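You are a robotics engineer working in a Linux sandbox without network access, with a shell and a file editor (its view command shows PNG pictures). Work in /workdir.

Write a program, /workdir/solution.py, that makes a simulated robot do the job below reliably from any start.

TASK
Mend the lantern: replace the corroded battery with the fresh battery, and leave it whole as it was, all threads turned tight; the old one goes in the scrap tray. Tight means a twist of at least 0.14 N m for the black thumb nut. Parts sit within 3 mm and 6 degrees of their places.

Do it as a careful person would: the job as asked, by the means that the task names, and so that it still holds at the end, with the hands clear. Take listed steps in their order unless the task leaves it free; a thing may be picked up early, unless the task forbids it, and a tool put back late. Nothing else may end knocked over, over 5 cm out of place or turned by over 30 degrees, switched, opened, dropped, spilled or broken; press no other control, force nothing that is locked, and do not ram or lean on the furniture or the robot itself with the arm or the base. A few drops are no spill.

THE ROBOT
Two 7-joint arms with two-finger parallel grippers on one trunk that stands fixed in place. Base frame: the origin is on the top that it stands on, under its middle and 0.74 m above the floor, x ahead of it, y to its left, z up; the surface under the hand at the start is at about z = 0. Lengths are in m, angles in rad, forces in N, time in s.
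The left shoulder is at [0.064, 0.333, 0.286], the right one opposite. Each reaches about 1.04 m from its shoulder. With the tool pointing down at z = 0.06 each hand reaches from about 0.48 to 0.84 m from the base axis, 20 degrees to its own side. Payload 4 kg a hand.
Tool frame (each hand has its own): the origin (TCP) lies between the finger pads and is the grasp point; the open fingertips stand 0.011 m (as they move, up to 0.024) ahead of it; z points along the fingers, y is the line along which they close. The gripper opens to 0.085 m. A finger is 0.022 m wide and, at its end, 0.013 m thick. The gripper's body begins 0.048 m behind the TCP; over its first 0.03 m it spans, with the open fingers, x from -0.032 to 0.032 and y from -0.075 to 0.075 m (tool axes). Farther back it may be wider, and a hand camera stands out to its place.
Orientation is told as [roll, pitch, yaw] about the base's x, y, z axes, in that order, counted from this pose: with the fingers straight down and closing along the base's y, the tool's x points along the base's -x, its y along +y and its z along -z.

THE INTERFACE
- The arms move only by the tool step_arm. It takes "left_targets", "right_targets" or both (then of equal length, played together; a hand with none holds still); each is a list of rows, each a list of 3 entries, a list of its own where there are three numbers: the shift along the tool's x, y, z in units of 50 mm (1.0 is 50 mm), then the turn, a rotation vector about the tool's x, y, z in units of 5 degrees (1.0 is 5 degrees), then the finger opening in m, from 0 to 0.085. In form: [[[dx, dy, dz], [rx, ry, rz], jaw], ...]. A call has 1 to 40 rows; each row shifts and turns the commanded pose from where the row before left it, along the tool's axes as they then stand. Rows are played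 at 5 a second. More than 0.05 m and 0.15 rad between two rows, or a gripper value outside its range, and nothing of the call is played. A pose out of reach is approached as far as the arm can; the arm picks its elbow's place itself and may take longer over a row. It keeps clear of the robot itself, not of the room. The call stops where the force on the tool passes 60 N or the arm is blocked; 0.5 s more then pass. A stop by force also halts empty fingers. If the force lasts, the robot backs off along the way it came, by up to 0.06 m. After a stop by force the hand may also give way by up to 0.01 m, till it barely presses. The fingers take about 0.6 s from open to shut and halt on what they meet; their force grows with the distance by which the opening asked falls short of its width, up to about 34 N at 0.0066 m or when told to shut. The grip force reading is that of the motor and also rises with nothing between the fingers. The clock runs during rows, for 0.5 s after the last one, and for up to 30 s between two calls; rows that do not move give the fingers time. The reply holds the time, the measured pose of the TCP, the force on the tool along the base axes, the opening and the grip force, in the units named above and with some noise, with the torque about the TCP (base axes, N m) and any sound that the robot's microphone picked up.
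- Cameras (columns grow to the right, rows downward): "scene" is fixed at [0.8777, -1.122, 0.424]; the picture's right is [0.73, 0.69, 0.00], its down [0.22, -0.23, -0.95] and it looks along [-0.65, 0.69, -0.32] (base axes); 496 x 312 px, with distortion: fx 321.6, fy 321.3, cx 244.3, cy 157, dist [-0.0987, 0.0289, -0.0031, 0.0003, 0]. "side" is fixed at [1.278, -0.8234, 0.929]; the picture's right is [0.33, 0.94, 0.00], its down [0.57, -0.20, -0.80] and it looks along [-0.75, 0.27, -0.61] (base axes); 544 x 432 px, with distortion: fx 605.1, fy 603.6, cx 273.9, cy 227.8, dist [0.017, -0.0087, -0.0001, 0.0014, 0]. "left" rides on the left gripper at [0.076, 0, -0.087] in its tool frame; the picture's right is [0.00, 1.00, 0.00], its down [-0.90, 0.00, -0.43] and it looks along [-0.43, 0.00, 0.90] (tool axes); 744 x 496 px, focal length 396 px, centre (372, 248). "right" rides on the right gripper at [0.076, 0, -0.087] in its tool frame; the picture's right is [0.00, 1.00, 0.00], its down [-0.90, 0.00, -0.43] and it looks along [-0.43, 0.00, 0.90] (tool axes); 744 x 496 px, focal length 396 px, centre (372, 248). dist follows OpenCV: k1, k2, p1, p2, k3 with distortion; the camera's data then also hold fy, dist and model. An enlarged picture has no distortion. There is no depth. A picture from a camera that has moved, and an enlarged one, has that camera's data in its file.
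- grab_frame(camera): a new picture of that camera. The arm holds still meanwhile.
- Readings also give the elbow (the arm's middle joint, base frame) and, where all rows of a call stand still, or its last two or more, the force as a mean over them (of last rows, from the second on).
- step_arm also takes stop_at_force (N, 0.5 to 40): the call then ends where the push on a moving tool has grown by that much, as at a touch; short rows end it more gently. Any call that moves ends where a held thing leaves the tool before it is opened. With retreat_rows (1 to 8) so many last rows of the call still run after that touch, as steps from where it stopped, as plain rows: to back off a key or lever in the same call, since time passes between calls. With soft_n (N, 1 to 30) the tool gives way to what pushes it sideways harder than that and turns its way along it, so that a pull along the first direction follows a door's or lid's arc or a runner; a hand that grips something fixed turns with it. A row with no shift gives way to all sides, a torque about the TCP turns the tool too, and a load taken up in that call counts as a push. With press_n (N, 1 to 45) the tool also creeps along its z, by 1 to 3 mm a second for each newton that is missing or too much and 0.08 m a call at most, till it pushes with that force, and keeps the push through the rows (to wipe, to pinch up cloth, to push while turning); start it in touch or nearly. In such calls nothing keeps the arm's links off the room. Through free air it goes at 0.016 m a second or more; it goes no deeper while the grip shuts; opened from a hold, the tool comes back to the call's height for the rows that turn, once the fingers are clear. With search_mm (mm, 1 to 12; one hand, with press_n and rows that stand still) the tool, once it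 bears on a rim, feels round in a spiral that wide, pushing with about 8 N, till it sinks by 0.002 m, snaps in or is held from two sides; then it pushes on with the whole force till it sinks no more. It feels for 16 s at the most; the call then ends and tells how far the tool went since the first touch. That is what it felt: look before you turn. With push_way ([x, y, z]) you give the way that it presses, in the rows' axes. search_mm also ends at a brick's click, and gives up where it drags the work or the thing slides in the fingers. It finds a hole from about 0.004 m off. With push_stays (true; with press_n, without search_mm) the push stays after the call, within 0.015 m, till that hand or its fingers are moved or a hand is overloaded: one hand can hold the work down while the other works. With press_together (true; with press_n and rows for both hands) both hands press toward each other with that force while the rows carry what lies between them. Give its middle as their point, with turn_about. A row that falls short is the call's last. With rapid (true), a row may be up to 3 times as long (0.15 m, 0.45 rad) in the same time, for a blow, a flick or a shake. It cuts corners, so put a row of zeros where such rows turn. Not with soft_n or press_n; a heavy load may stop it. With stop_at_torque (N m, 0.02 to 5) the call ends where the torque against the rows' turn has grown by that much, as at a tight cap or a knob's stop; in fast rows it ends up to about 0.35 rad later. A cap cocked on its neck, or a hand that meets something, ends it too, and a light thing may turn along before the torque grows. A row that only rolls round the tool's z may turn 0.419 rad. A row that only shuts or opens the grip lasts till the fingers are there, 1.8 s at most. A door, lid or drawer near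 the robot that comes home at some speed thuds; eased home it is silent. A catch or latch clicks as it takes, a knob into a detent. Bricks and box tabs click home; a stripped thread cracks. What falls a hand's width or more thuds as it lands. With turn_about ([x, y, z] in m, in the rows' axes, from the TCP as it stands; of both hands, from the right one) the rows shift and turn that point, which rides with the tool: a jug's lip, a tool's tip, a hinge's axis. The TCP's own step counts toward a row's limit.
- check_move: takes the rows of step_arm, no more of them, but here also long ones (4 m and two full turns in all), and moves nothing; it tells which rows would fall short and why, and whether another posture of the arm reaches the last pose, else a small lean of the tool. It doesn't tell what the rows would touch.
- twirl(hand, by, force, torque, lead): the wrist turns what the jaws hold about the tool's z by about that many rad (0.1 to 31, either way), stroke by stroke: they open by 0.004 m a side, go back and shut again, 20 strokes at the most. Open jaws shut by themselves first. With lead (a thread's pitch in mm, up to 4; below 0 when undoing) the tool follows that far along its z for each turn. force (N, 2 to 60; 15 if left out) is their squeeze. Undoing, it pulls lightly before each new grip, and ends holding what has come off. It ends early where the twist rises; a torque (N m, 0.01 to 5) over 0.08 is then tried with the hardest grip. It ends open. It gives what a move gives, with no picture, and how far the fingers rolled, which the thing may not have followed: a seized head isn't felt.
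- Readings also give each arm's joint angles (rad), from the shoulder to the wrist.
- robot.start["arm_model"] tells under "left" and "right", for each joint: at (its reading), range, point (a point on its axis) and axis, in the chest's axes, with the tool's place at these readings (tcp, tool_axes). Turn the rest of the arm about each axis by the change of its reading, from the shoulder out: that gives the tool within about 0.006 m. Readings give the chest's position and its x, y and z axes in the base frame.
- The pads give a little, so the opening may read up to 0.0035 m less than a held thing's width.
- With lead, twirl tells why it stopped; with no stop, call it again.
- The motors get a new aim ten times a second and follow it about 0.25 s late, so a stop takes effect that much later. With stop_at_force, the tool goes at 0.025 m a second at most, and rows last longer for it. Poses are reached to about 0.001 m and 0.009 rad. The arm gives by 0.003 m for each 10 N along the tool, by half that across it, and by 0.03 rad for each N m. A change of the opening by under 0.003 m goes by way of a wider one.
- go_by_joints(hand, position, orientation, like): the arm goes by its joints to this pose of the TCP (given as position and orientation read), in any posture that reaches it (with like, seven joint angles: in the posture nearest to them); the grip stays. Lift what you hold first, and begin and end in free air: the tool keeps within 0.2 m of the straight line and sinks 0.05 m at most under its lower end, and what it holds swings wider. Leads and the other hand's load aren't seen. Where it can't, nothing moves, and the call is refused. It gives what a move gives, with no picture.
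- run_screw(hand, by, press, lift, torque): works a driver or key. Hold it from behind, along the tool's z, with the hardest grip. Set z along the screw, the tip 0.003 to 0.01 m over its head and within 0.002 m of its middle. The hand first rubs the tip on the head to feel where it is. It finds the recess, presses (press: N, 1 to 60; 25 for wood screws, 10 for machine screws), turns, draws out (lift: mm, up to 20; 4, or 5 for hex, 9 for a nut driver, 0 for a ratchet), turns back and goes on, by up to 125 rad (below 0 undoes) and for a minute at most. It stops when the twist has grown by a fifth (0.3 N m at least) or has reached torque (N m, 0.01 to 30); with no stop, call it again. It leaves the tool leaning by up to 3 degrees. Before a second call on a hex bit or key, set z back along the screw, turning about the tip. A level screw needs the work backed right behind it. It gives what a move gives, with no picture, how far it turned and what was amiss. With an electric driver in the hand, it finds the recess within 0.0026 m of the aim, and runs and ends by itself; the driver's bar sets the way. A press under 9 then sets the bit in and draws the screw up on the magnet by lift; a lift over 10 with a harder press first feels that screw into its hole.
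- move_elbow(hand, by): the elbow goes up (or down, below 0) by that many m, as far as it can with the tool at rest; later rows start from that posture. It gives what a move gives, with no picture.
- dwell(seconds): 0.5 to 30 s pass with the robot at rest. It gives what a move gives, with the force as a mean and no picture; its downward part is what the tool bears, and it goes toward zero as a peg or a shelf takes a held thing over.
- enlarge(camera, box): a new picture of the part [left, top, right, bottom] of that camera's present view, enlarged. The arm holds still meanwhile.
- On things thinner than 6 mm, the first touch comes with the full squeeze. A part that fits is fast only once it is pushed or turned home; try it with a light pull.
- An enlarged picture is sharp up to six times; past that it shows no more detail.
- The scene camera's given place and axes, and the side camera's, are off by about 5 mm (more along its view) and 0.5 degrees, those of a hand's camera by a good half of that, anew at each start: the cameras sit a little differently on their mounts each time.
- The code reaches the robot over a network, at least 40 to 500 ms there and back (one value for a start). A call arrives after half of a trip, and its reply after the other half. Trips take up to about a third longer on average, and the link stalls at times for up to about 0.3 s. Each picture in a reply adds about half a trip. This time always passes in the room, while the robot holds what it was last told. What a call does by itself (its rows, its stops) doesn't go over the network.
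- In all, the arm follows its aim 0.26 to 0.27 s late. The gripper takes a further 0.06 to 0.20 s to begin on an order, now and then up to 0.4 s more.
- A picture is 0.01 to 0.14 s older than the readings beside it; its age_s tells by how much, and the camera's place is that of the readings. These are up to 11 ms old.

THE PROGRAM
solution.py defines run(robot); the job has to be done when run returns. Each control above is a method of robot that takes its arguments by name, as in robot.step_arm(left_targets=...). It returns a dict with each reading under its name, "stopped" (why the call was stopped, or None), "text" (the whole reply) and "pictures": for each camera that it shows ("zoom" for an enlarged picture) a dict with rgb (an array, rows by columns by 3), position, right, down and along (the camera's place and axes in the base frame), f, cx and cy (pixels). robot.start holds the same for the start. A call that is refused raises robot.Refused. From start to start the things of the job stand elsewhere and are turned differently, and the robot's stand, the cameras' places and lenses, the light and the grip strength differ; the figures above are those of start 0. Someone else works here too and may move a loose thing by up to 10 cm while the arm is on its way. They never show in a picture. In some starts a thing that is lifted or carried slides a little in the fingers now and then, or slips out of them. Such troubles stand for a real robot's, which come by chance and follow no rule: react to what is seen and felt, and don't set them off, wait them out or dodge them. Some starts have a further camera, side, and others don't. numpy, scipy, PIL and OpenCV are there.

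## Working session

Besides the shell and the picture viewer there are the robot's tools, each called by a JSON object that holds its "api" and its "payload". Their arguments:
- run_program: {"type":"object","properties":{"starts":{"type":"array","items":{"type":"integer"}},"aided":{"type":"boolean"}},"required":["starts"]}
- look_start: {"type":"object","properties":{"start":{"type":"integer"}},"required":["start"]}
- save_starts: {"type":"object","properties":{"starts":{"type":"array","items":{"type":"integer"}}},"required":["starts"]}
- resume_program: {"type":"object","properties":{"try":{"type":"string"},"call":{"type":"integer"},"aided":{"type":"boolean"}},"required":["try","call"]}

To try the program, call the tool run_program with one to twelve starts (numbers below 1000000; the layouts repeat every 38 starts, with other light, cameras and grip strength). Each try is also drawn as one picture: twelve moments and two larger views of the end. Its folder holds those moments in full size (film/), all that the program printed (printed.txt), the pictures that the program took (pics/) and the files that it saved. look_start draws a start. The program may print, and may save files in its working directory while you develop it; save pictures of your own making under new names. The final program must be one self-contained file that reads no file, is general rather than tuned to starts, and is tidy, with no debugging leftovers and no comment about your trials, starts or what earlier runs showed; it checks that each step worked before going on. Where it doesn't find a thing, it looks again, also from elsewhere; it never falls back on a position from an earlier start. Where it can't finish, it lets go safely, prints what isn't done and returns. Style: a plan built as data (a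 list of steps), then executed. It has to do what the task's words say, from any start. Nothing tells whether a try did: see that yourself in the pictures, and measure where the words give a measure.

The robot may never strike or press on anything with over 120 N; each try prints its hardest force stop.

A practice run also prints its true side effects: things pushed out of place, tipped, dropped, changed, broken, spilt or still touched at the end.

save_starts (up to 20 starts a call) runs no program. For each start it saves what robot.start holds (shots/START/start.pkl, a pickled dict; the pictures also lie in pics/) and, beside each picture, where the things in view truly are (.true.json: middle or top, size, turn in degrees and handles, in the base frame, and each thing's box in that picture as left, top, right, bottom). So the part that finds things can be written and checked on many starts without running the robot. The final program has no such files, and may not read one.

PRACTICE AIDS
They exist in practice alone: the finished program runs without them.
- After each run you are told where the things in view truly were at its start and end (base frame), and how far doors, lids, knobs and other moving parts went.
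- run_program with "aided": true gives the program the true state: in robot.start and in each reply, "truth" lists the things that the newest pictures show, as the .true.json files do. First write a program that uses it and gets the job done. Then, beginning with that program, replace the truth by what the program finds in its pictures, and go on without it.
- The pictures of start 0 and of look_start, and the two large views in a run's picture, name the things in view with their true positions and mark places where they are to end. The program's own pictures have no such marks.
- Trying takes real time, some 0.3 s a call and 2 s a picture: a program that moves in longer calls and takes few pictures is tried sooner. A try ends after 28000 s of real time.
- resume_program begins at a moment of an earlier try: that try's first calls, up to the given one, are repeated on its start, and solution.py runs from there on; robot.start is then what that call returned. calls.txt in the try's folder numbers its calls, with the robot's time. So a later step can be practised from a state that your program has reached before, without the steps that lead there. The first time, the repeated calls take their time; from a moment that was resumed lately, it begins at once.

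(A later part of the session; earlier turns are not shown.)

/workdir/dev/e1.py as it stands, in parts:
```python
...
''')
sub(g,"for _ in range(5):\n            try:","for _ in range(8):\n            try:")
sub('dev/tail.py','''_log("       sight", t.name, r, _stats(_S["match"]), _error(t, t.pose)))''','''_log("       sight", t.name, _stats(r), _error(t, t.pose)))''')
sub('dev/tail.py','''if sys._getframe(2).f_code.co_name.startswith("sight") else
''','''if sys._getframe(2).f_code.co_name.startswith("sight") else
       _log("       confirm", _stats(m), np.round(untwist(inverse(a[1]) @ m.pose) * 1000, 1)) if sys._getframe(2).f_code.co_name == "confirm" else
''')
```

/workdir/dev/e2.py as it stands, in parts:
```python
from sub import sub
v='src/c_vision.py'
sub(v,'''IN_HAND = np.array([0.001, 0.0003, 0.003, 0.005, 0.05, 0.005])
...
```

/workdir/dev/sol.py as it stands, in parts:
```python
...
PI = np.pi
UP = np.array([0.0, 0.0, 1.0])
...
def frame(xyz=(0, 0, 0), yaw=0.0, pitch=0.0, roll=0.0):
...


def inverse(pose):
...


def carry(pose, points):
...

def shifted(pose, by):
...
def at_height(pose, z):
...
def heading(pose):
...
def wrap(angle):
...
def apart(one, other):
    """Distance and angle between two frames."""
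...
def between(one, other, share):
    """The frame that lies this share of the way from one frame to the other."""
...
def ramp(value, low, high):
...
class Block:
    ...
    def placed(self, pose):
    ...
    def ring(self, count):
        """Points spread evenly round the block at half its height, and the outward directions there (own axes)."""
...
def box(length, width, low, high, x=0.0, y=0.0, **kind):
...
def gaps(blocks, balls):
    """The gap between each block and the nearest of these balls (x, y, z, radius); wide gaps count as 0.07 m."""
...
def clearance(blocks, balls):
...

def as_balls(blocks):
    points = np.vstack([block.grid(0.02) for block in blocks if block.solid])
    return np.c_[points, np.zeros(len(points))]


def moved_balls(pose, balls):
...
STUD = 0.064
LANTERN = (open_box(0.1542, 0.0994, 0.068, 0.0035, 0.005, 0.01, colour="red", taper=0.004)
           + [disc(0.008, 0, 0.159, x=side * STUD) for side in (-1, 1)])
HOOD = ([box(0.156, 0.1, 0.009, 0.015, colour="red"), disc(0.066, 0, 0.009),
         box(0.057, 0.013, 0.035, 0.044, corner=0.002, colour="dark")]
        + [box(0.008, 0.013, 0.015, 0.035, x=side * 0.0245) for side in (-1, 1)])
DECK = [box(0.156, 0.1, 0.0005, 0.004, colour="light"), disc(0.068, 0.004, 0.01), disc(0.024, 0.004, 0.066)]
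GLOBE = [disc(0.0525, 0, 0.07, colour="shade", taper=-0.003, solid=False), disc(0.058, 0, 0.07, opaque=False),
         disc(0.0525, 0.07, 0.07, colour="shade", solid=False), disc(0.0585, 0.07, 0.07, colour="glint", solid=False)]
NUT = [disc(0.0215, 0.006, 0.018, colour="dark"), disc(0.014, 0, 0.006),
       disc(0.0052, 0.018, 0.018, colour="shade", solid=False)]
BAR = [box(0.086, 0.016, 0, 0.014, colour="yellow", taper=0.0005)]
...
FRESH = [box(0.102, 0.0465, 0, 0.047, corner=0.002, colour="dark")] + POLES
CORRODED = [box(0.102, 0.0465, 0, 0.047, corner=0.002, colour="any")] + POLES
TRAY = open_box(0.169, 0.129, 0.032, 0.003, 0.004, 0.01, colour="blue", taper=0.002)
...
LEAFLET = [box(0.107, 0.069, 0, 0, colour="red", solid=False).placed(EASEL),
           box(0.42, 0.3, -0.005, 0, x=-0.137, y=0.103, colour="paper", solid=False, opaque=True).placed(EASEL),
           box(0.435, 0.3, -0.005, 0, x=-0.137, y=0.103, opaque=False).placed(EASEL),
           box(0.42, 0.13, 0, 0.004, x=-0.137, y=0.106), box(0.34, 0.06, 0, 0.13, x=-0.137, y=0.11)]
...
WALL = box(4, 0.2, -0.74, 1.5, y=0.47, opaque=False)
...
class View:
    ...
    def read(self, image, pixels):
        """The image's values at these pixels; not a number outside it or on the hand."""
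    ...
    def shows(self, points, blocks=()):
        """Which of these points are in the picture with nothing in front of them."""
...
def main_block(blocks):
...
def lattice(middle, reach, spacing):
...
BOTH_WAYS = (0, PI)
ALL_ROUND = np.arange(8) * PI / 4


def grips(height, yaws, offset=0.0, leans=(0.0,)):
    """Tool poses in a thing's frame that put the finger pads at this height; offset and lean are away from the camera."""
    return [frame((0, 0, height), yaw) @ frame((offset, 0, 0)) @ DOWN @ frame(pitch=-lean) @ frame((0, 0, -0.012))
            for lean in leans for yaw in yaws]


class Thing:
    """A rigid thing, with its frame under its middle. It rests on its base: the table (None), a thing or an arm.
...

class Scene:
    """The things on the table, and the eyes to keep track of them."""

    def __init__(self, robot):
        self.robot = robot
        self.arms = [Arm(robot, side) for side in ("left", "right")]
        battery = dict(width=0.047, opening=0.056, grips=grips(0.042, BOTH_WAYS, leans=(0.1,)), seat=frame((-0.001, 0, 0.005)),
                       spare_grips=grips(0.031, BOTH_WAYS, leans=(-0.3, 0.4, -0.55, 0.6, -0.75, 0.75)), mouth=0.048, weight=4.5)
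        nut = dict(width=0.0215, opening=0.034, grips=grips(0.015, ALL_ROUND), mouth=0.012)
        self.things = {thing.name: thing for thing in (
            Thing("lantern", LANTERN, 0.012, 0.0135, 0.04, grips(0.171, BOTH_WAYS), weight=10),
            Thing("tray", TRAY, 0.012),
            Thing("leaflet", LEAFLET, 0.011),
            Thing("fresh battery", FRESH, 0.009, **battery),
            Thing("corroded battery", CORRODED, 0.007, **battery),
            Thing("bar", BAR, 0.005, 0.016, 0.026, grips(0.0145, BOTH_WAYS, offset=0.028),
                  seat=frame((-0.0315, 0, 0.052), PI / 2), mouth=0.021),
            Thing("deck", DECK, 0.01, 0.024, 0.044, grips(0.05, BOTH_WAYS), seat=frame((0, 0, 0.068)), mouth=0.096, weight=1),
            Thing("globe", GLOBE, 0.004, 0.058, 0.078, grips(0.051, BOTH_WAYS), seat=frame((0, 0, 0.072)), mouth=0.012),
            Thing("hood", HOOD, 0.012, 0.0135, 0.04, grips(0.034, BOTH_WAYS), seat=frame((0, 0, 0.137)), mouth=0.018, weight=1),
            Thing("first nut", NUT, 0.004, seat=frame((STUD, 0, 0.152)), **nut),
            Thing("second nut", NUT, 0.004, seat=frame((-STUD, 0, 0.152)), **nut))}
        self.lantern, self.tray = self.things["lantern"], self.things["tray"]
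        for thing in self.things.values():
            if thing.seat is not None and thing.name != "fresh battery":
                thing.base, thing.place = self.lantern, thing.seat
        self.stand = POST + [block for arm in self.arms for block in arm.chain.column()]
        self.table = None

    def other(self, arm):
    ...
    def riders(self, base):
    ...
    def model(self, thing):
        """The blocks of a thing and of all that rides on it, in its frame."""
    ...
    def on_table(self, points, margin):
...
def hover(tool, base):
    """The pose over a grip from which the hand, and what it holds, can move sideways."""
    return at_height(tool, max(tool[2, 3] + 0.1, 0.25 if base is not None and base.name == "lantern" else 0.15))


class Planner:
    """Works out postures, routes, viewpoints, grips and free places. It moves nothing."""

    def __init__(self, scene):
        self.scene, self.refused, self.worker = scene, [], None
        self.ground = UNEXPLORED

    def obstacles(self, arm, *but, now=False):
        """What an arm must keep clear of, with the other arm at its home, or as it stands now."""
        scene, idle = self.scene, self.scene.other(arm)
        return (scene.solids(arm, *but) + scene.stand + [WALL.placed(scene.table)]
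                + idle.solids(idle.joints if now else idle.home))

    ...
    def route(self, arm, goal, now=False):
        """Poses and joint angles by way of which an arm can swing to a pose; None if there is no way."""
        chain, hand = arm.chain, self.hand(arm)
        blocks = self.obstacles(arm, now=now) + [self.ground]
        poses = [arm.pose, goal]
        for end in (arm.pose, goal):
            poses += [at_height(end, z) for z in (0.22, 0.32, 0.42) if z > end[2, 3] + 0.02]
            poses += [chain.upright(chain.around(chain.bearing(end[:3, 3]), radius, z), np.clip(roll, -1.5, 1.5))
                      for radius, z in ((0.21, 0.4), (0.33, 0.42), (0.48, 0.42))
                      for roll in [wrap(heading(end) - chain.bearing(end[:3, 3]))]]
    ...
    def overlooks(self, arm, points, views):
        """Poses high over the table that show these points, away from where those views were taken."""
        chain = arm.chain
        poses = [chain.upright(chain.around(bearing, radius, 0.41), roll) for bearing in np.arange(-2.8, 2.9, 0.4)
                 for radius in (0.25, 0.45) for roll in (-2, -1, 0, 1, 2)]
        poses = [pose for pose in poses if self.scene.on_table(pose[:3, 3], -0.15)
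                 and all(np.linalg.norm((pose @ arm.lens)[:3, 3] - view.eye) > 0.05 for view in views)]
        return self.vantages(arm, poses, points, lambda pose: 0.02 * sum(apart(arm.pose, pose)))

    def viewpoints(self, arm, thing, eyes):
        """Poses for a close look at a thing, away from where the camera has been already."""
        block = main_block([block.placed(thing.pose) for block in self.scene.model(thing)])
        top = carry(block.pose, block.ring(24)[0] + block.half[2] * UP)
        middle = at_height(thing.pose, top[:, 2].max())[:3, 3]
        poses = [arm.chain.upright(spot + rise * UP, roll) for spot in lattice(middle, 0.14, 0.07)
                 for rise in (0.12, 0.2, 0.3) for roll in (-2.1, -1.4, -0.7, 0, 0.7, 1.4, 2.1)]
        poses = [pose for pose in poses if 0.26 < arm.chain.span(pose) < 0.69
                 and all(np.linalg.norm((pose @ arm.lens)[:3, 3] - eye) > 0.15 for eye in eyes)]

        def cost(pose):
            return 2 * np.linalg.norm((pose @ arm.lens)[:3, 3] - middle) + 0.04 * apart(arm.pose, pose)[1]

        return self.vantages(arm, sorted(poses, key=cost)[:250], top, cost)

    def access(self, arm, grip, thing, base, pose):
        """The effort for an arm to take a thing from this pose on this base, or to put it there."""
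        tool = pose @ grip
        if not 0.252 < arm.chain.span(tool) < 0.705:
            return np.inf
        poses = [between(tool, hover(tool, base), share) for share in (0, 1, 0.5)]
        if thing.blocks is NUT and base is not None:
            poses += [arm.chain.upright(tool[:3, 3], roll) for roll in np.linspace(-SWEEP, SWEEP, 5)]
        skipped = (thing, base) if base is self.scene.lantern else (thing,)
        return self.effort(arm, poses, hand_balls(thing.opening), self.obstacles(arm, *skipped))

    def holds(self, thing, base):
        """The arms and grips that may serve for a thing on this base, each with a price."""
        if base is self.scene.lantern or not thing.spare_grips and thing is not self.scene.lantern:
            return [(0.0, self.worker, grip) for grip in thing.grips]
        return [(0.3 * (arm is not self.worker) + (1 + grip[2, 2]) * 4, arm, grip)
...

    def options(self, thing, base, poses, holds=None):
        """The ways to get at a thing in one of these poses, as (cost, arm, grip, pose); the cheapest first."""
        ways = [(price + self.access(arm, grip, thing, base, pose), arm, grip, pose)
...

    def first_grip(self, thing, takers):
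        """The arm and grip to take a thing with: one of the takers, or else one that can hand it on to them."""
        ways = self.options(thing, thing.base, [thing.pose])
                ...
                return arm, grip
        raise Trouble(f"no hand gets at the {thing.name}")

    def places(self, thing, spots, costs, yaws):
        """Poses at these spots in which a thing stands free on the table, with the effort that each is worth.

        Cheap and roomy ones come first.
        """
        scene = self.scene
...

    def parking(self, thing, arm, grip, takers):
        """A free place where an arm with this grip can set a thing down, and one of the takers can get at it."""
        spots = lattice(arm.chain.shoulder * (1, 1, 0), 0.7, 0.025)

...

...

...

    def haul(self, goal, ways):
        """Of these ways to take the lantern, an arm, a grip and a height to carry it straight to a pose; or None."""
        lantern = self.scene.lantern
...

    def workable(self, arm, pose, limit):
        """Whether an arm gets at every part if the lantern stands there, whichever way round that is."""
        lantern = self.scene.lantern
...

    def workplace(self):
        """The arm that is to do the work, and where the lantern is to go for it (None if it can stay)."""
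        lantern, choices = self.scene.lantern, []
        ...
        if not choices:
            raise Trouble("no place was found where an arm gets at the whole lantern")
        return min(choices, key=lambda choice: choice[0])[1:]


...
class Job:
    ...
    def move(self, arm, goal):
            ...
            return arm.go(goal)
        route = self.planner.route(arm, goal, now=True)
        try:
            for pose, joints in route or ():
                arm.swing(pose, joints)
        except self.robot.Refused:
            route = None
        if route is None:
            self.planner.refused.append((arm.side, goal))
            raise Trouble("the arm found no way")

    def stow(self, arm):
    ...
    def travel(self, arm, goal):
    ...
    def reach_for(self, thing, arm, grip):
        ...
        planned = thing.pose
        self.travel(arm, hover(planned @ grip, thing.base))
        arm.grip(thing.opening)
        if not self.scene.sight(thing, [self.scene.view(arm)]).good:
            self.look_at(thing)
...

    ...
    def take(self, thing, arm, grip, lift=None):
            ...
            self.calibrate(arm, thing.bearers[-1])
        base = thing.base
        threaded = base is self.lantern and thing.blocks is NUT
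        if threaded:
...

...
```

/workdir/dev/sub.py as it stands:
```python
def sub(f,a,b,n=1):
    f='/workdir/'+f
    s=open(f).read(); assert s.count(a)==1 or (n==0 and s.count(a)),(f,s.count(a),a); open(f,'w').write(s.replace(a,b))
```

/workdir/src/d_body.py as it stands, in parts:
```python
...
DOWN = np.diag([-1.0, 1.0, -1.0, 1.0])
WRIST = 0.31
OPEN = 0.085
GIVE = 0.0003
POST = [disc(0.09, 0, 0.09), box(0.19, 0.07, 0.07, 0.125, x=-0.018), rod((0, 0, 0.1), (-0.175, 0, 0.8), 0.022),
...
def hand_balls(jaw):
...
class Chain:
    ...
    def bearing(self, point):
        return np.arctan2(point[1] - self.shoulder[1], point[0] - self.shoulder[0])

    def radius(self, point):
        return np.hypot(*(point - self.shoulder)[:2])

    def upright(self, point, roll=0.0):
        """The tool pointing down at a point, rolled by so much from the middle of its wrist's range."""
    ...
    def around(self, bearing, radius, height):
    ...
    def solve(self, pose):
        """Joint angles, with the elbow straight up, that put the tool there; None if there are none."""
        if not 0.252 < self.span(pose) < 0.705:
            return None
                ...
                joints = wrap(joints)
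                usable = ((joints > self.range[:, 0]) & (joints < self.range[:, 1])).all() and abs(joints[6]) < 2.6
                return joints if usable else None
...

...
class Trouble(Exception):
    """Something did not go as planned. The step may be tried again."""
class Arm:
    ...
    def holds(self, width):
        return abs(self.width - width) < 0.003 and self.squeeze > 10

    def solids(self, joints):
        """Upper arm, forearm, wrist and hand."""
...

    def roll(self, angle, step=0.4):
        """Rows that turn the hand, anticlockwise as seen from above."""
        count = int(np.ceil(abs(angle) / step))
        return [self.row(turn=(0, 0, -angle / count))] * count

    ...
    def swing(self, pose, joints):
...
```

View /workdir/pics/t.png

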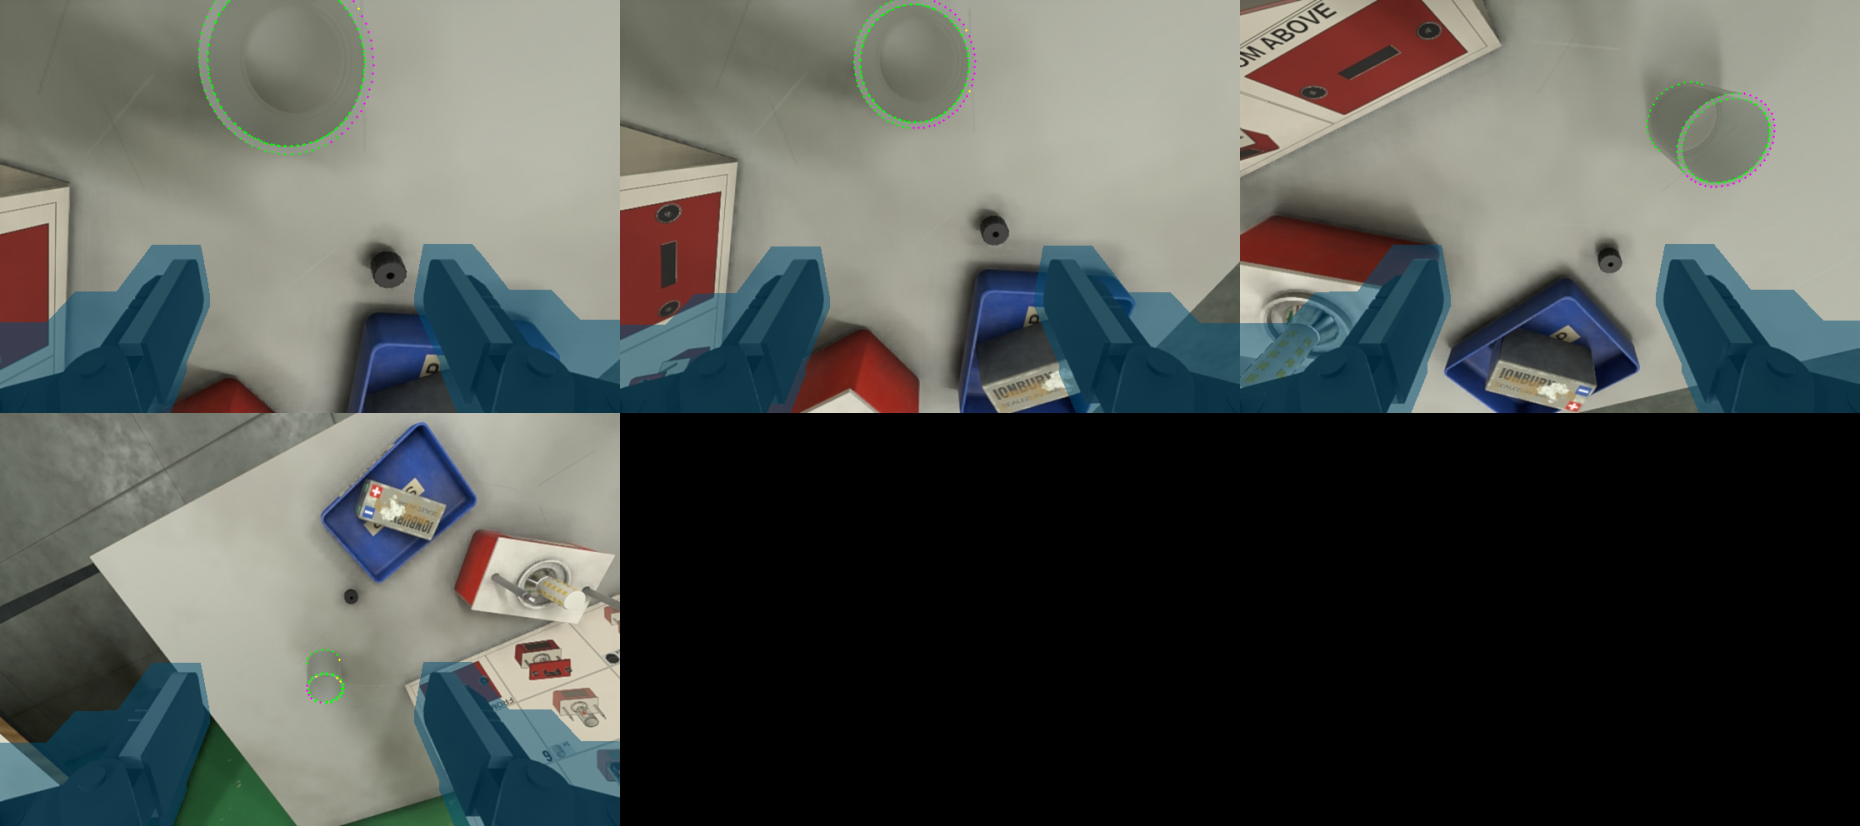

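```bash
cd /workdir; cp -r src dev/src_e2; cat > src/f_planner.py <<'E'


# ---------------------------------------------------------------- where the arms can go

MARGIN = 0.02
FLOOR = box(4, 4, -0.1, 0.06)
UNEXPLORED = box(4, 4, -0.1, 0.28)
SWEEP = 2.1
# For a free place: its price, the room all round it, and the effort that it may take to get at it.
ROOMINESS = [(0.0, 0.035, 0.5), (0.15, 0.022, 0.8), (0.5, 0.013, 1.2), (1.0, 0.008, 3.0)]


def hover(tool, base):
    """The pose over a grip from which the hand, and what it holds, can move sideways."""
    return at_height(tool, max(tool[2, 3] + 0.1, 0.25 if base is not None and base.name == "lantern" else 0.15))


def alike(one, other):
    distance, angle = apart(one, other)
    return distance < 0.01 and angle < 0.1


class Planner:
    """Works out postures, routes, viewpoints, grips and free places. It moves nothing."""

    def __init__(self, scene):
        self.scene, self.worker, self.ground = scene, None, UNEXPLORED
        self.barred_poses, self.barred_swings = [], []

    def obstacles(self, arm, *but, now=False):
        """What an arm must keep clear of, with the other arm at its home, or as it stands now."""
        scene, idle = self.scene, self.scene.other(arm)
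        return (scene.solids(arm, *but) + scene.stand + [WALL.placed(scene.table)]
                + idle.solids(idle.joints if now else idle.home))

    def hand(self, arm):
        balls = hand_balls(round(arm.width, 2))
        return np.vstack([balls, as_balls(self.scene.load(arm))]) if self.scene.riders(arm) else balls

    def posture(self, arm, pose):
        if (arm.sector[0] < arm.chain.bearing(pose[:3, 3] - WRIST * pose[:3, 2]) < arm.sector[1]
                and not any(each is arm and alike(pose, other) for each, other in self.barred_poses)):
            return arm.chain.solve(pose)
        return None

    def effort(self, arm, poses, hand, blocks, margin):
        """How awkward the worst of these poses is: 0 for easy, about 1 near a limit, infinity past one."""
        worst = 0.0
        for pose in poses:
            joints = self.posture(arm, pose)
            gap = -1 if joints is None else clearance(blocks, arm.balls(joints, hand))
            if gap < margin:
                return np.inf
            span, roll = arm.chain.span(pose), abs(joints[6])
            worst = max(worst, 0.05 * roll + 1.5 * ramp(roll, 2.15, 2.9) + ramp(span, 0.29, SPANS[0])
                        + ramp(span, 0.63, SPANS[1]) + ramp(gap, margin + 0.025, margin))
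        return worst

    # -- routes

    def route(self, arm, goal, now=False):
        """Poses and joint angles by way of which an arm can swing to a pose; None if there is no way."""
        chain, ends = arm.chain, (arm.pose, goal)
        rolls = [np.clip(wrap(heading(end) - chain.bearing(end[:3, 3])), -1.5, 1.5) for end in ends]
        levels = ((0.21, 0.4), (0.33, 0.42), (0.48, 0.42))
        stations = [at_height(end, z) for end in ends for z in (0.22, 0.32, 0.42) if z > end[2, 3] + 0.02]
        stations += [chain.upright(chain.around(chain.bearing(end[:3, 3]), *level), roll)
                     for end, roll in zip(ends, rolls) for level in levels]
        route = self.way_through(arm, goal, stations, now, MARGIN)
        if route is None:
            stations += [chain.upright(chain.around(bearing, *level), roll) for bearing in np.arange(-2.8, 2.9, 0.4)
                         for level in levels + ((0.27, 0.25),) for roll in (-1.5, 0, 1.5)]
            stations += [shifted(end, (x, y, 0.05)) for end in ends for x, y, _ in lattice(np.zeros(3), 0.07, 0.07)]
            route = self.way_through(arm, goal, stations, now, MARGIN)
        return route or now and self.way_through(arm, goal, stations, now, MARGIN / 2) or None

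    def way_through(self, arm, goal, stations, now, margin):
        """The quickest chain of swings by way of some of these poses."""
        hand, blocks = self.hand(arm), self.obstacles(arm, now=now) + [self.ground]
        poses, joints = [arm.pose, goal] + stations, [arm.joints, self.posture(arm, goal)]
        if joints[1] is None:
            return None
        joints += [self.posture(arm, pose) for pose in stations]
        room = {node: gaps(blocks, arm.balls(angles, hand)) for node, angles in enumerate(joints) if angles is not None}
        least = np.minimum(np.minimum(room[0], room[1]) - 0.002, margin)
        nodes = {node for node in room if (room[node] > least).all()}

        def time(one, other):
            return np.abs(joints[one] - joints[other]).max() * 3 + (one != other)

        def free(one, other):
            if any(alike(poses[one], start) and alike(poses[other], end) for start, end in self.barred_swings):
                return False
            need = np.minimum(np.minimum(room[one], room[other]), margin) - 0.004
            shares = np.linspace(0, 1, int(5 * time(one, other)) + 3)[1:-1]
            return all((gaps(blocks, arm.balls(joints[one] + share * (joints[other] - joints[one]), hand)) > need).all()
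                       for share in np.r_[shares[2::4], shares[::4], shares[1::2]])

        queue, reached = [(0, 0, [0])], set()
        for _ in range(1500):
            while queue and queue[0][2][-1] in reached:
                heapq.heappop(queue)
            if not queue:
                break
            _, spent, path = heapq.heappop(queue)
            last = path[-1]
            if last and not free(path[-2], last):
                continue
            if last == 1:
                return [(poses[node], joints[node]) for node in path[1:]]
            reached.add(last)
            for node in nodes - reached:
                if len(nodes) < 20 or abs(joints[node][0] - joints[last][0]) < 1.3:
                    total = spent + time(last, node)
                    heapq.heappush(queue, (total + 1.5 * time(node, 1), total, path + [node]))
        return None

    def allot(self, arm):
        """Sets how far an arm can swing round, and its home: as far from the other arm as the wall allows."""
        chain, blocks = arm.chain, self.scene.stand + [WALL.placed(self.scene.table)]
        postures = {bearing: chain.solve(chain.upright(chain.around(bearing, 0.21, 0.4)))
                    for bearing in np.arange(-3, 3.01, 0.1)}
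        runs = [list(run) for free, run in itertools.groupby(postures, key=lambda bearing: clearance(
            blocks, arm.balls(postures[bearing], hand_balls(OPEN))) > MARGIN + 0.01) if free]
        if runs:
            run = min(runs, key=lambda run: np.abs(run - chain.bearing(arm.pose[:3, 3])).min())
            arm.sector = run[0] - 0.3, run[-1] + 0.3
            outward = np.sign(chain.shoulder[1]) * PI / 2
            bearing = min(run[1:-1] or run, key=lambda each: abs(each - outward))
            stretched = chain.solve(chain.upright(chain.around(bearing, 0.38, 0.4)))
            roomy = abs(bearing - outward) < 0.3 and clearance(blocks, arm.balls(stretched, hand_balls(OPEN))) > 0.06
            arm.home = stretched if roomy else postures[bearing]

    # -- viewpoints

    def vantages(self, arm, poses, points, cost):
        """The poses that an arm can take, with the share of these points that each shows; the best first."""
        scene, idle = self.scene, self.scene.other(arm)
        cover = [block for block in scene.solids(arm) + scene.stand + idle.solids(idle.home) if block.opaque]
        view, load, shares = copy.copy(arm.view), scene.load(arm), []
        view.arms = []
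        for pose in poses:
            view.given = pose @ arm.lens
            shares.append(view.shows(points, cover + [block.placed(pose) for block in load]).mean())
        blocks, hand = self.obstacles(arm) + [self.ground], self.hand(arm)
        offers = (offer for offer in sorted(zip(shares, poses), key=lambda offer: cost(offer[1]) - offer[0])
                  if self.effort(arm, offer[1:], hand, blocks, MARGIN) < 1.2)
        return (offer for offer in itertools.islice(offers, 8) if self.route(arm, offer[1]))

    def overlooks(self, arm, points, views):
        """Poses high over the table that show these points, away from where those views were taken."""
        chain = arm.chain
        poses = [chain.upright(chain.around(bearing, radius, 0.41), roll) for bearing in np.arange(-2.8, 2.9, 0.4)
                 for radius in (0.25, 0.45) for roll in (-2, -1, 0, 1, 2)]
        poses = [pose for pose in poses if self.scene.on_table(pose[:3, 3], -0.15)
                 and all(np.linalg.norm((pose @ arm.lens)[:3, 3] - view.eye) > 0.05 for view in views)]
        return self.vantages(arm, poses, points, lambda pose: 0.02 * sum(apart(arm.pose, pose)))

    def viewpoints(self, arm, thing, eyes):
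        """Poses for a close look at a thing, away from where the camera has been already."""
        block = main_block([block.placed(thing.pose) for block in self.scene.model(thing)])
        top = carry(block.pose, block.ring(24)[0] + block.half[2] * UP)
        middle = at_height(thing.pose, top[:, 2].max())[:3, 3]
        poses = [arm.chain.upright(spot + rise * UP, roll) for spot in lattice(middle, 0.14, 0.07)
                 for rise in (0.12, 0.2, 0.3) for roll in (-2.1, -1.4, -0.7, 0, 0.7, 1.4, 2.1)]
        poses = [pose for pose in poses if 0.26 < arm.chain.span(pose) < 0.69
                 and all(np.linalg.norm((pose @ arm.lens)[:3, 3] - eye) > 0.15 for eye in eyes)]

        def cost(pose):
            return 2 * np.linalg.norm((pose @ arm.lens)[:3, 3] - middle) + 0.04 * apart(arm.pose, pose)[1]

        return self.vantages(arm, sorted(poses, key=cost)[:250], top, cost)

    # -- grips

    def access(self, arm, grip, thing, base, pose):
        """The effort for an arm to take a thing from this pose on this base, or to put it there."""
        tool, hand = pose @ grip, hand_balls(thing.opening)
        if not SPANS[0] < arm.chain.span(tool) < SPANS[1] or carry(tool, hand[:, :3])[:, 2].min() < 0:
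            return np.inf
        blocks = self.obstacles(arm, *((thing, base) if base is self.scene.lantern else (thing,)))
        poses = [tool, between(tool, hover(tool, base), 0.5)]
        if thing.blocks is NUT and base is not None:
            poses += [arm.chain.upright(tool[:3, 3], roll) for roll in np.linspace(-SWEEP, SWEEP, 5)]
        effort = self.effort(arm, poses, hand, blocks, 0.001)
        return effort if effort == np.inf else max(effort, self.effort(arm, [hover(tool, base)], hand, blocks, 0.006))

    def holds(self, thing, base):
        """The arms and grips that may serve for a thing on this base, each with a price."""
        if base is self.scene.lantern:
            return [(0.0, self.worker, grip) for grip in thing.grips]
        return [(0.4 * (arm is not self.worker) + (1 + grip[2, 2]) * 4, arm, grip)
                for arm in self.scene.arms for grip in thing.grips + thing.spare_grips]

    def options(self, thing, base, poses, holds=None):
        """The ways to get at a thing in one of these poses, as (cost, arm, grip, pose); the cheapest first."""
        ways = [(price + self.access(arm, grip, thing, base, pose), arm, grip, pose)
                for price, arm, grip in holds or self.holds(thing, base) for pose in poses]
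        return sorted((way for way in ways if way[0] < np.inf), key=lambda way: way[0])

    def first_grip(self, thing, takers):
        """The arm and grip to take a thing with: one of the takers, or else one that can hand it on to them."""
        ways = self.options(thing, thing.base, [thing.pose])
        direct = [way for way in ways if any(way[1] is taker and way[2] is hold for _, taker, hold in takers)]
        for _, arm, grip, _ in (direct if takers else ways)[:4]:
            if self.route(arm, hover(thing.pose @ grip, thing.base)):
                return arm, grip
        for _, arm, grip, _ in ways[:8] if takers else ():
            if self.route(arm, hover(thing.pose @ grip, thing.base)) and self.parking(thing, arm, grip, takers) is not None:
                return arm, grip
        raise Trouble(f"no hand gets at the {thing.name}")

    # -- places

    def places(self, thing, spots, costs, yaws):
        """Poses at these spots in which a thing stands free on the table, with the effort that each is worth.

        Cheap and roomy ones come first.
        """
        scene = self.scene
        foot, blocks = as_balls(scene.model(thing)), scene.solids(thing) + scene.stand
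        wanted = [block.placed(each.pose) for each in (scene.lantern, scene.things["fresh battery"])
                  if each is not thing and each.base is None and thing is not scene.lantern for block in each.blocks]
        room = room_at(blocks, spots + 0.01 * UP) - foot[:, 1].max()
        choices = [(costs[index] + price, index, spare, limit) for price, spare, limit in ROOMINESS
                   for index in np.flatnonzero(scene.on_table(spots, 0.03) & (room > spare))]
        for _, index, spare, limit in sorted(choices):
            for yaw in yaws(spots[index]):
                pose = frame(spots[index], yaw)
                balls = moved_balls(pose, foot)
                if (scene.on_table(balls[:, :3], max(spare, 0.02)).all() and clearance(blocks, balls) > spare
                        and clearance(wanted, balls) > 1.6 * spare):
                    yield pose, limit

    def parking(self, thing, arm, grip, takers):
        """A free place where an arm with this grip can set a thing down, and one of the takers can get at it."""
        scene, chain = self.scene, arm.chain
        spots = lattice(chain.shoulder * (1, 1, 0), 0.8, 0.025)

        def strain(each):
            return np.abs(each.chain.radius(spots) - 0.44)

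        def yaws(spot):
            return chain.bearing(spot) - heading(grip) + np.array([0, 0.8, -0.8, 1.6, -1.6, 2.2, -2.2])

        strains = np.maximum(strain(arm), np.min([strain(taker) for _, taker, _ in takers], 0))
        spots, strains = spots[strains < 0.3], strains[strains < 0.3]
        post = chain.bearing(np.zeros(3))
        past_post = (chain.bearing(spots) < post) != (chain.bearing(thing.pose[:3, 3]) < post)
        hemmed_in = ramp(room_at(scene.stand + scene.solids(thing), spots + 0.14 * UP), 0.2, 0.08)
        costs = 0.3 * np.hypot(*(spots - thing.pose[:3, 3]).T[:2]) + 6 * strains ** 2 + 0.3 * past_post + 0.2 * hemmed_in
        fitting = (pose for pose, limit in itertools.islice(self.places(thing, spots, costs, yaws), 4000)
                   if self.access(arm, grip, thing, None, pose) < limit
                   and any(self.access(taker, hold, thing, None, pose) < limit for _, taker, hold in takers))
        return next((pose for pose in itertools.islice(fitting, 12)
                     if not thing.held or self.route(arm, hover(pose @ grip, None))), None)

    def haul(self, goal, ways):
        """Of these ways to take the lantern, an arm, a grip and a height to carry it straight to a pose; or None."""
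        lantern = self.scene.lantern
        for lift, (_, arm, grip, _) in itertools.product((0.012, 0.06), ways):
            hand = np.vstack([hand_balls(0.02), moved_balls(inverse(grip), as_balls(self.scene.model(lantern)))])
            path = [shifted(between(lantern.pose, goal, share) @ grip, lift * UP) for share in np.linspace(0, 1, 9)]
            if (self.access(arm, grip, lantern, None, goal) < 3
                    and self.effort(arm, path, hand, self.obstacles(arm, lantern), 0.003) < 4):
                return arm, grip, lift
        return None

    def workable(self, arm, pose, limit):
        """Whether an arm gets at every part if the lantern stands there, whichever way round that is."""
        lantern = self.scene.lantern
        return all(any(self.access(arm, grip, part, lantern, pose @ frame(yaw=turn) @ part.seat) < limit
                       for grip in part.grips) for part in self.scene.riders(lantern) for turn in BOTH_WAYS)

    def workplace(self):
        """The arm that is to do the work, and where the lantern is to go for it (None if it can stay)."""
        lantern, choices = self.scene.lantern, []
        middle, ways = lantern.pose[:3, 3], self.options(lantern, None, [lantern.pose])[:8]
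        for arm in sorted(self.scene.arms, key=lambda each: abs(each.chain.radius(middle) - 0.35)):
            relays = 0.15 * sum(not 0.24 < arm.chain.radius(thing.pose[:3, 3]) < 0.66
                                for thing in (self.scene.tray, self.scene.things["fresh battery"]))
            choices += [(relays + price, arm, None) for price, _, limit in ROOMINESS
                        if self.workable(arm, lantern.pose, limit)][:1]
            spots = np.array([spot for spot in lattice(middle, 0.5, 0.02) if 0.26 < arm.chain.radius(spot) < 0.58])
            for pose, limit in self.places(lantern, spots, np.linalg.norm(spots - middle, axis=1),
                                           lambda _: heading(lantern.pose) + np.array([0, 0.4, -0.4, 0.8, -0.8])):
                cost = relays + 0.1 + apart(lantern.pose, pose)[0] + next(p for p, _, most in ROOMINESS if most == limit)
                if cost > min([choice[0] for choice in choices] + [2]):
                    break
                if self.workable(arm, pose, limit) and self.haul(pose, ways):
                    choices.append((cost, arm, pose))
                    break
        if not choices:
            raise Trouble("no place was found where an arm gets at the whole lantern")
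        return min(choices, key=lambda choice: choice[0])[1:]
E
cd dev; cat > e4.py <<'E'
from sub import sub
A,B,C,D,E,G=('src/'+n+'.py' for n in('a_geometry','b_things','c_vision','d_body','e_scene','g_job'))
sub(A,'''def as_balls(''','''def room_at(blocks, points):
    """How far each point is from the nearest solid block."""
    return np.min([block.distance(points) for block in blocks if block.solid], 0)


def as_balls(''')
sub(D,'WRIST = 0.31\n','WRIST = 0.31\nSPANS = 0.252, 0.705\n')
sub(D,'''np.arctan2(point[1] - self.shoulder[1], point[0] - self.shoulder[0])''','''np.arctan2(point[..., 1] - self.shoulder[1], point[..., 0] - self.shoulder[0])''')
sub(D,'''np.hypot(*(point - self.shoulder)[:2])''','''np.linalg.norm((point - self.shoulder)[..., :2], axis=-1)''')
sub(D,'if not 0.252 < self.span(pose) < 0.705:','if not SPANS[0] < self.span(pose) < SPANS[1]:')
sub(D,'abs(joints[6]) < 2.6','abs(joints[6]) < 2.9')
sub(D,'self.squeeze > 10','self.squeeze > 4')
sub(D,'''    def roll(self, angle, step=0.4):
        """Rows that turn the hand, anticlockwise as seen from above."""
        count = int(np.ceil(abs(angle) / step))
''','''    def roll(self, angle, step=0.13):
        """Rows that turn the hand, anticlockwise as seen from above, no faster than the wrist alone can follow."""
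        count = min(int(abs(angle) / step) + 1, 36)
''')
sub(E,'''    return [frame((0, 0, height), yaw) @ frame((offset, 0, 0)) @ DOWN @ frame(pitch=-lean) @ frame((0, 0, -0.012))
            for lean in leans for yaw in yaws]
''','''    return [frame((0, 0, max(height, 0.0025 + 0.012 * np.cos(lean) + 0.011 * abs(np.sin(lean)))), yaw)
            @ frame((offset, 0, 0)) @ DOWN @ frame(pitch=-lean) @ frame((0, 0, -0.012))
            for lean in leans for yaw in yaws]
''')
sub(E,'ALL_ROUND = np.arange(8) * PI / 4\n','ALL_ROUND = np.arange(8) * PI / 4\nLEANS = (-0.3, 0.35, -0.55, 0.6, -0.75, 0.75)\n')
s=open('/workdir/'+E).read()
a=s.index('        battery = dict(width'); b=s.index('        self.lantern, self.tray = ')
s=s[:a]+'''        self.things = {thing.name: thing for thing in job_things()}
'''+s[b:]
s=s.replace('''class Scene:''','''def job_things():
    battery = dict(width=0.047, opening=0.056, weight=4.5, seat=frame((-0.001, 0, 0.005)), mouth=0.048,
                   grips=grips(0.042, BOTH_WAYS, leans=(0.1,)), spare_grips=grips(0.031, BOTH_WAYS, leans=LEANS))
    nut = dict(width=0.0215, opening=0.034, mouth=0.012,
               grips=grips(0.015, ALL_ROUND), spare_grips=grips(0.015, ALL_ROUND, leans=LEANS[:4]))
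    return [
        Thing("tray", TRAY, 0.012),
        Thing("leaflet", LEAFLET, 0.011),
        Thing("lantern", LANTERN, 0.012, width=0.0135, opening=0.04, weight=10,
              grips=grips(0.171, BOTH_WAYS), spare_grips=grips(0.174, BOTH_WAYS, leans=LEANS[:4])),
        Thing("fresh battery", FRESH, 0.009, **battery),
        Thing("corroded battery", CORRODED, 0.007, **battery),
        Thing("bar", BAR, 0.005, width=0.016, opening=0.026, seat=frame((-0.0315, 0, 0.052), PI / 2), mouth=0.021,
              grips=grips(0.0145, BOTH_WAYS, offset=0.028), spare_grips=grips(0.0145, BOTH_WAYS, 0.015, LEANS)),
        Thing("deck", DECK, 0.01, width=0.024, opening=0.044, weight=1, seat=frame((0, 0, 0.068)), mouth=0.096,
              grips=grips(0.05, BOTH_WAYS), spare_grips=grips(0.05, np.arange(4) * PI / 2, leans=(0,) + LEANS)),
        Thing("globe", GLOBE, 0.004, width=0.058, opening=0.078, seat=frame((0, 0, 0.072)), mouth=0.012,
              grips=grips(0.051, ALL_ROUND), spare_grips=grips(0.051, ALL_ROUND, leans=LEANS[:4])),
        Thing("hood", HOOD, 0.012, width=0.0135, opening=0.04, weight=1, seat=frame((0, 0, 0.137)), mouth=0.018,
              grips=grips(0.034, BOTH_WAYS), spare_grips=grips(0.036, BOTH_WAYS, leans=LEANS)),
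        Thing("first nut", NUT, 0.004, seat=frame((STUD, 0, 0.152)), **nut),
        Thing("second nut", NUT, 0.004, seat=frame((-STUD, 0, 0.152)), **nut)]


class Scene:''')
open('/workdir/'+E,'w').write(s)
sub(G,'''        route = self.planner.route(arm, goal, now=True)
        try:
            for pose, joints in route or ():
                arm.swing(pose, joints)
        except self.robot.Refused:
            route = None
        if route is None:
            self.planner.refused.append((arm.side, goal))
            raise Trouble("the arm found no way")
''','''        for _ in range(5):
            route = self.planner.route(arm, goal, now=True)
            if route is None:
                break
            try:
                for pose, joints in route:
                    arm.swing(pose, joints)
                return
            except self.robot.Refused:
                self.planner.barred_swings.append((arm.pose, pose))
        self.planner.barred_poses.append((arm, goal))
        raise Trouble("the arm found no way")
''')
sub(G,'''        self.travel(arm, hover(planned @ grip, thing.base))
        arm.grip(thing.opening)
''','''        self.travel(arm, hover(planned @ grip, thing.base))
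''')
sub(G,'''        base = thing.base
        threaded =''','''        base = thing.base
        threaded =''')
E
grep -n "def swing" -A6 ../src/d_body.py
```

```text
211:    def swing(self, pose, joints):
212-        orientation = Rotation.from_matrix((pose @ DOWN)[:3, :3]).as_euler("xyz")
213-        if self.note(self.robot.go_by_joints(hand=self.side, position=pose[:3, 3].tolist(),
214-                                             orientation=orientation.tolist(), like=joints.tolist())):
215-            raise Trouble("the arm was stopped on its way")
```

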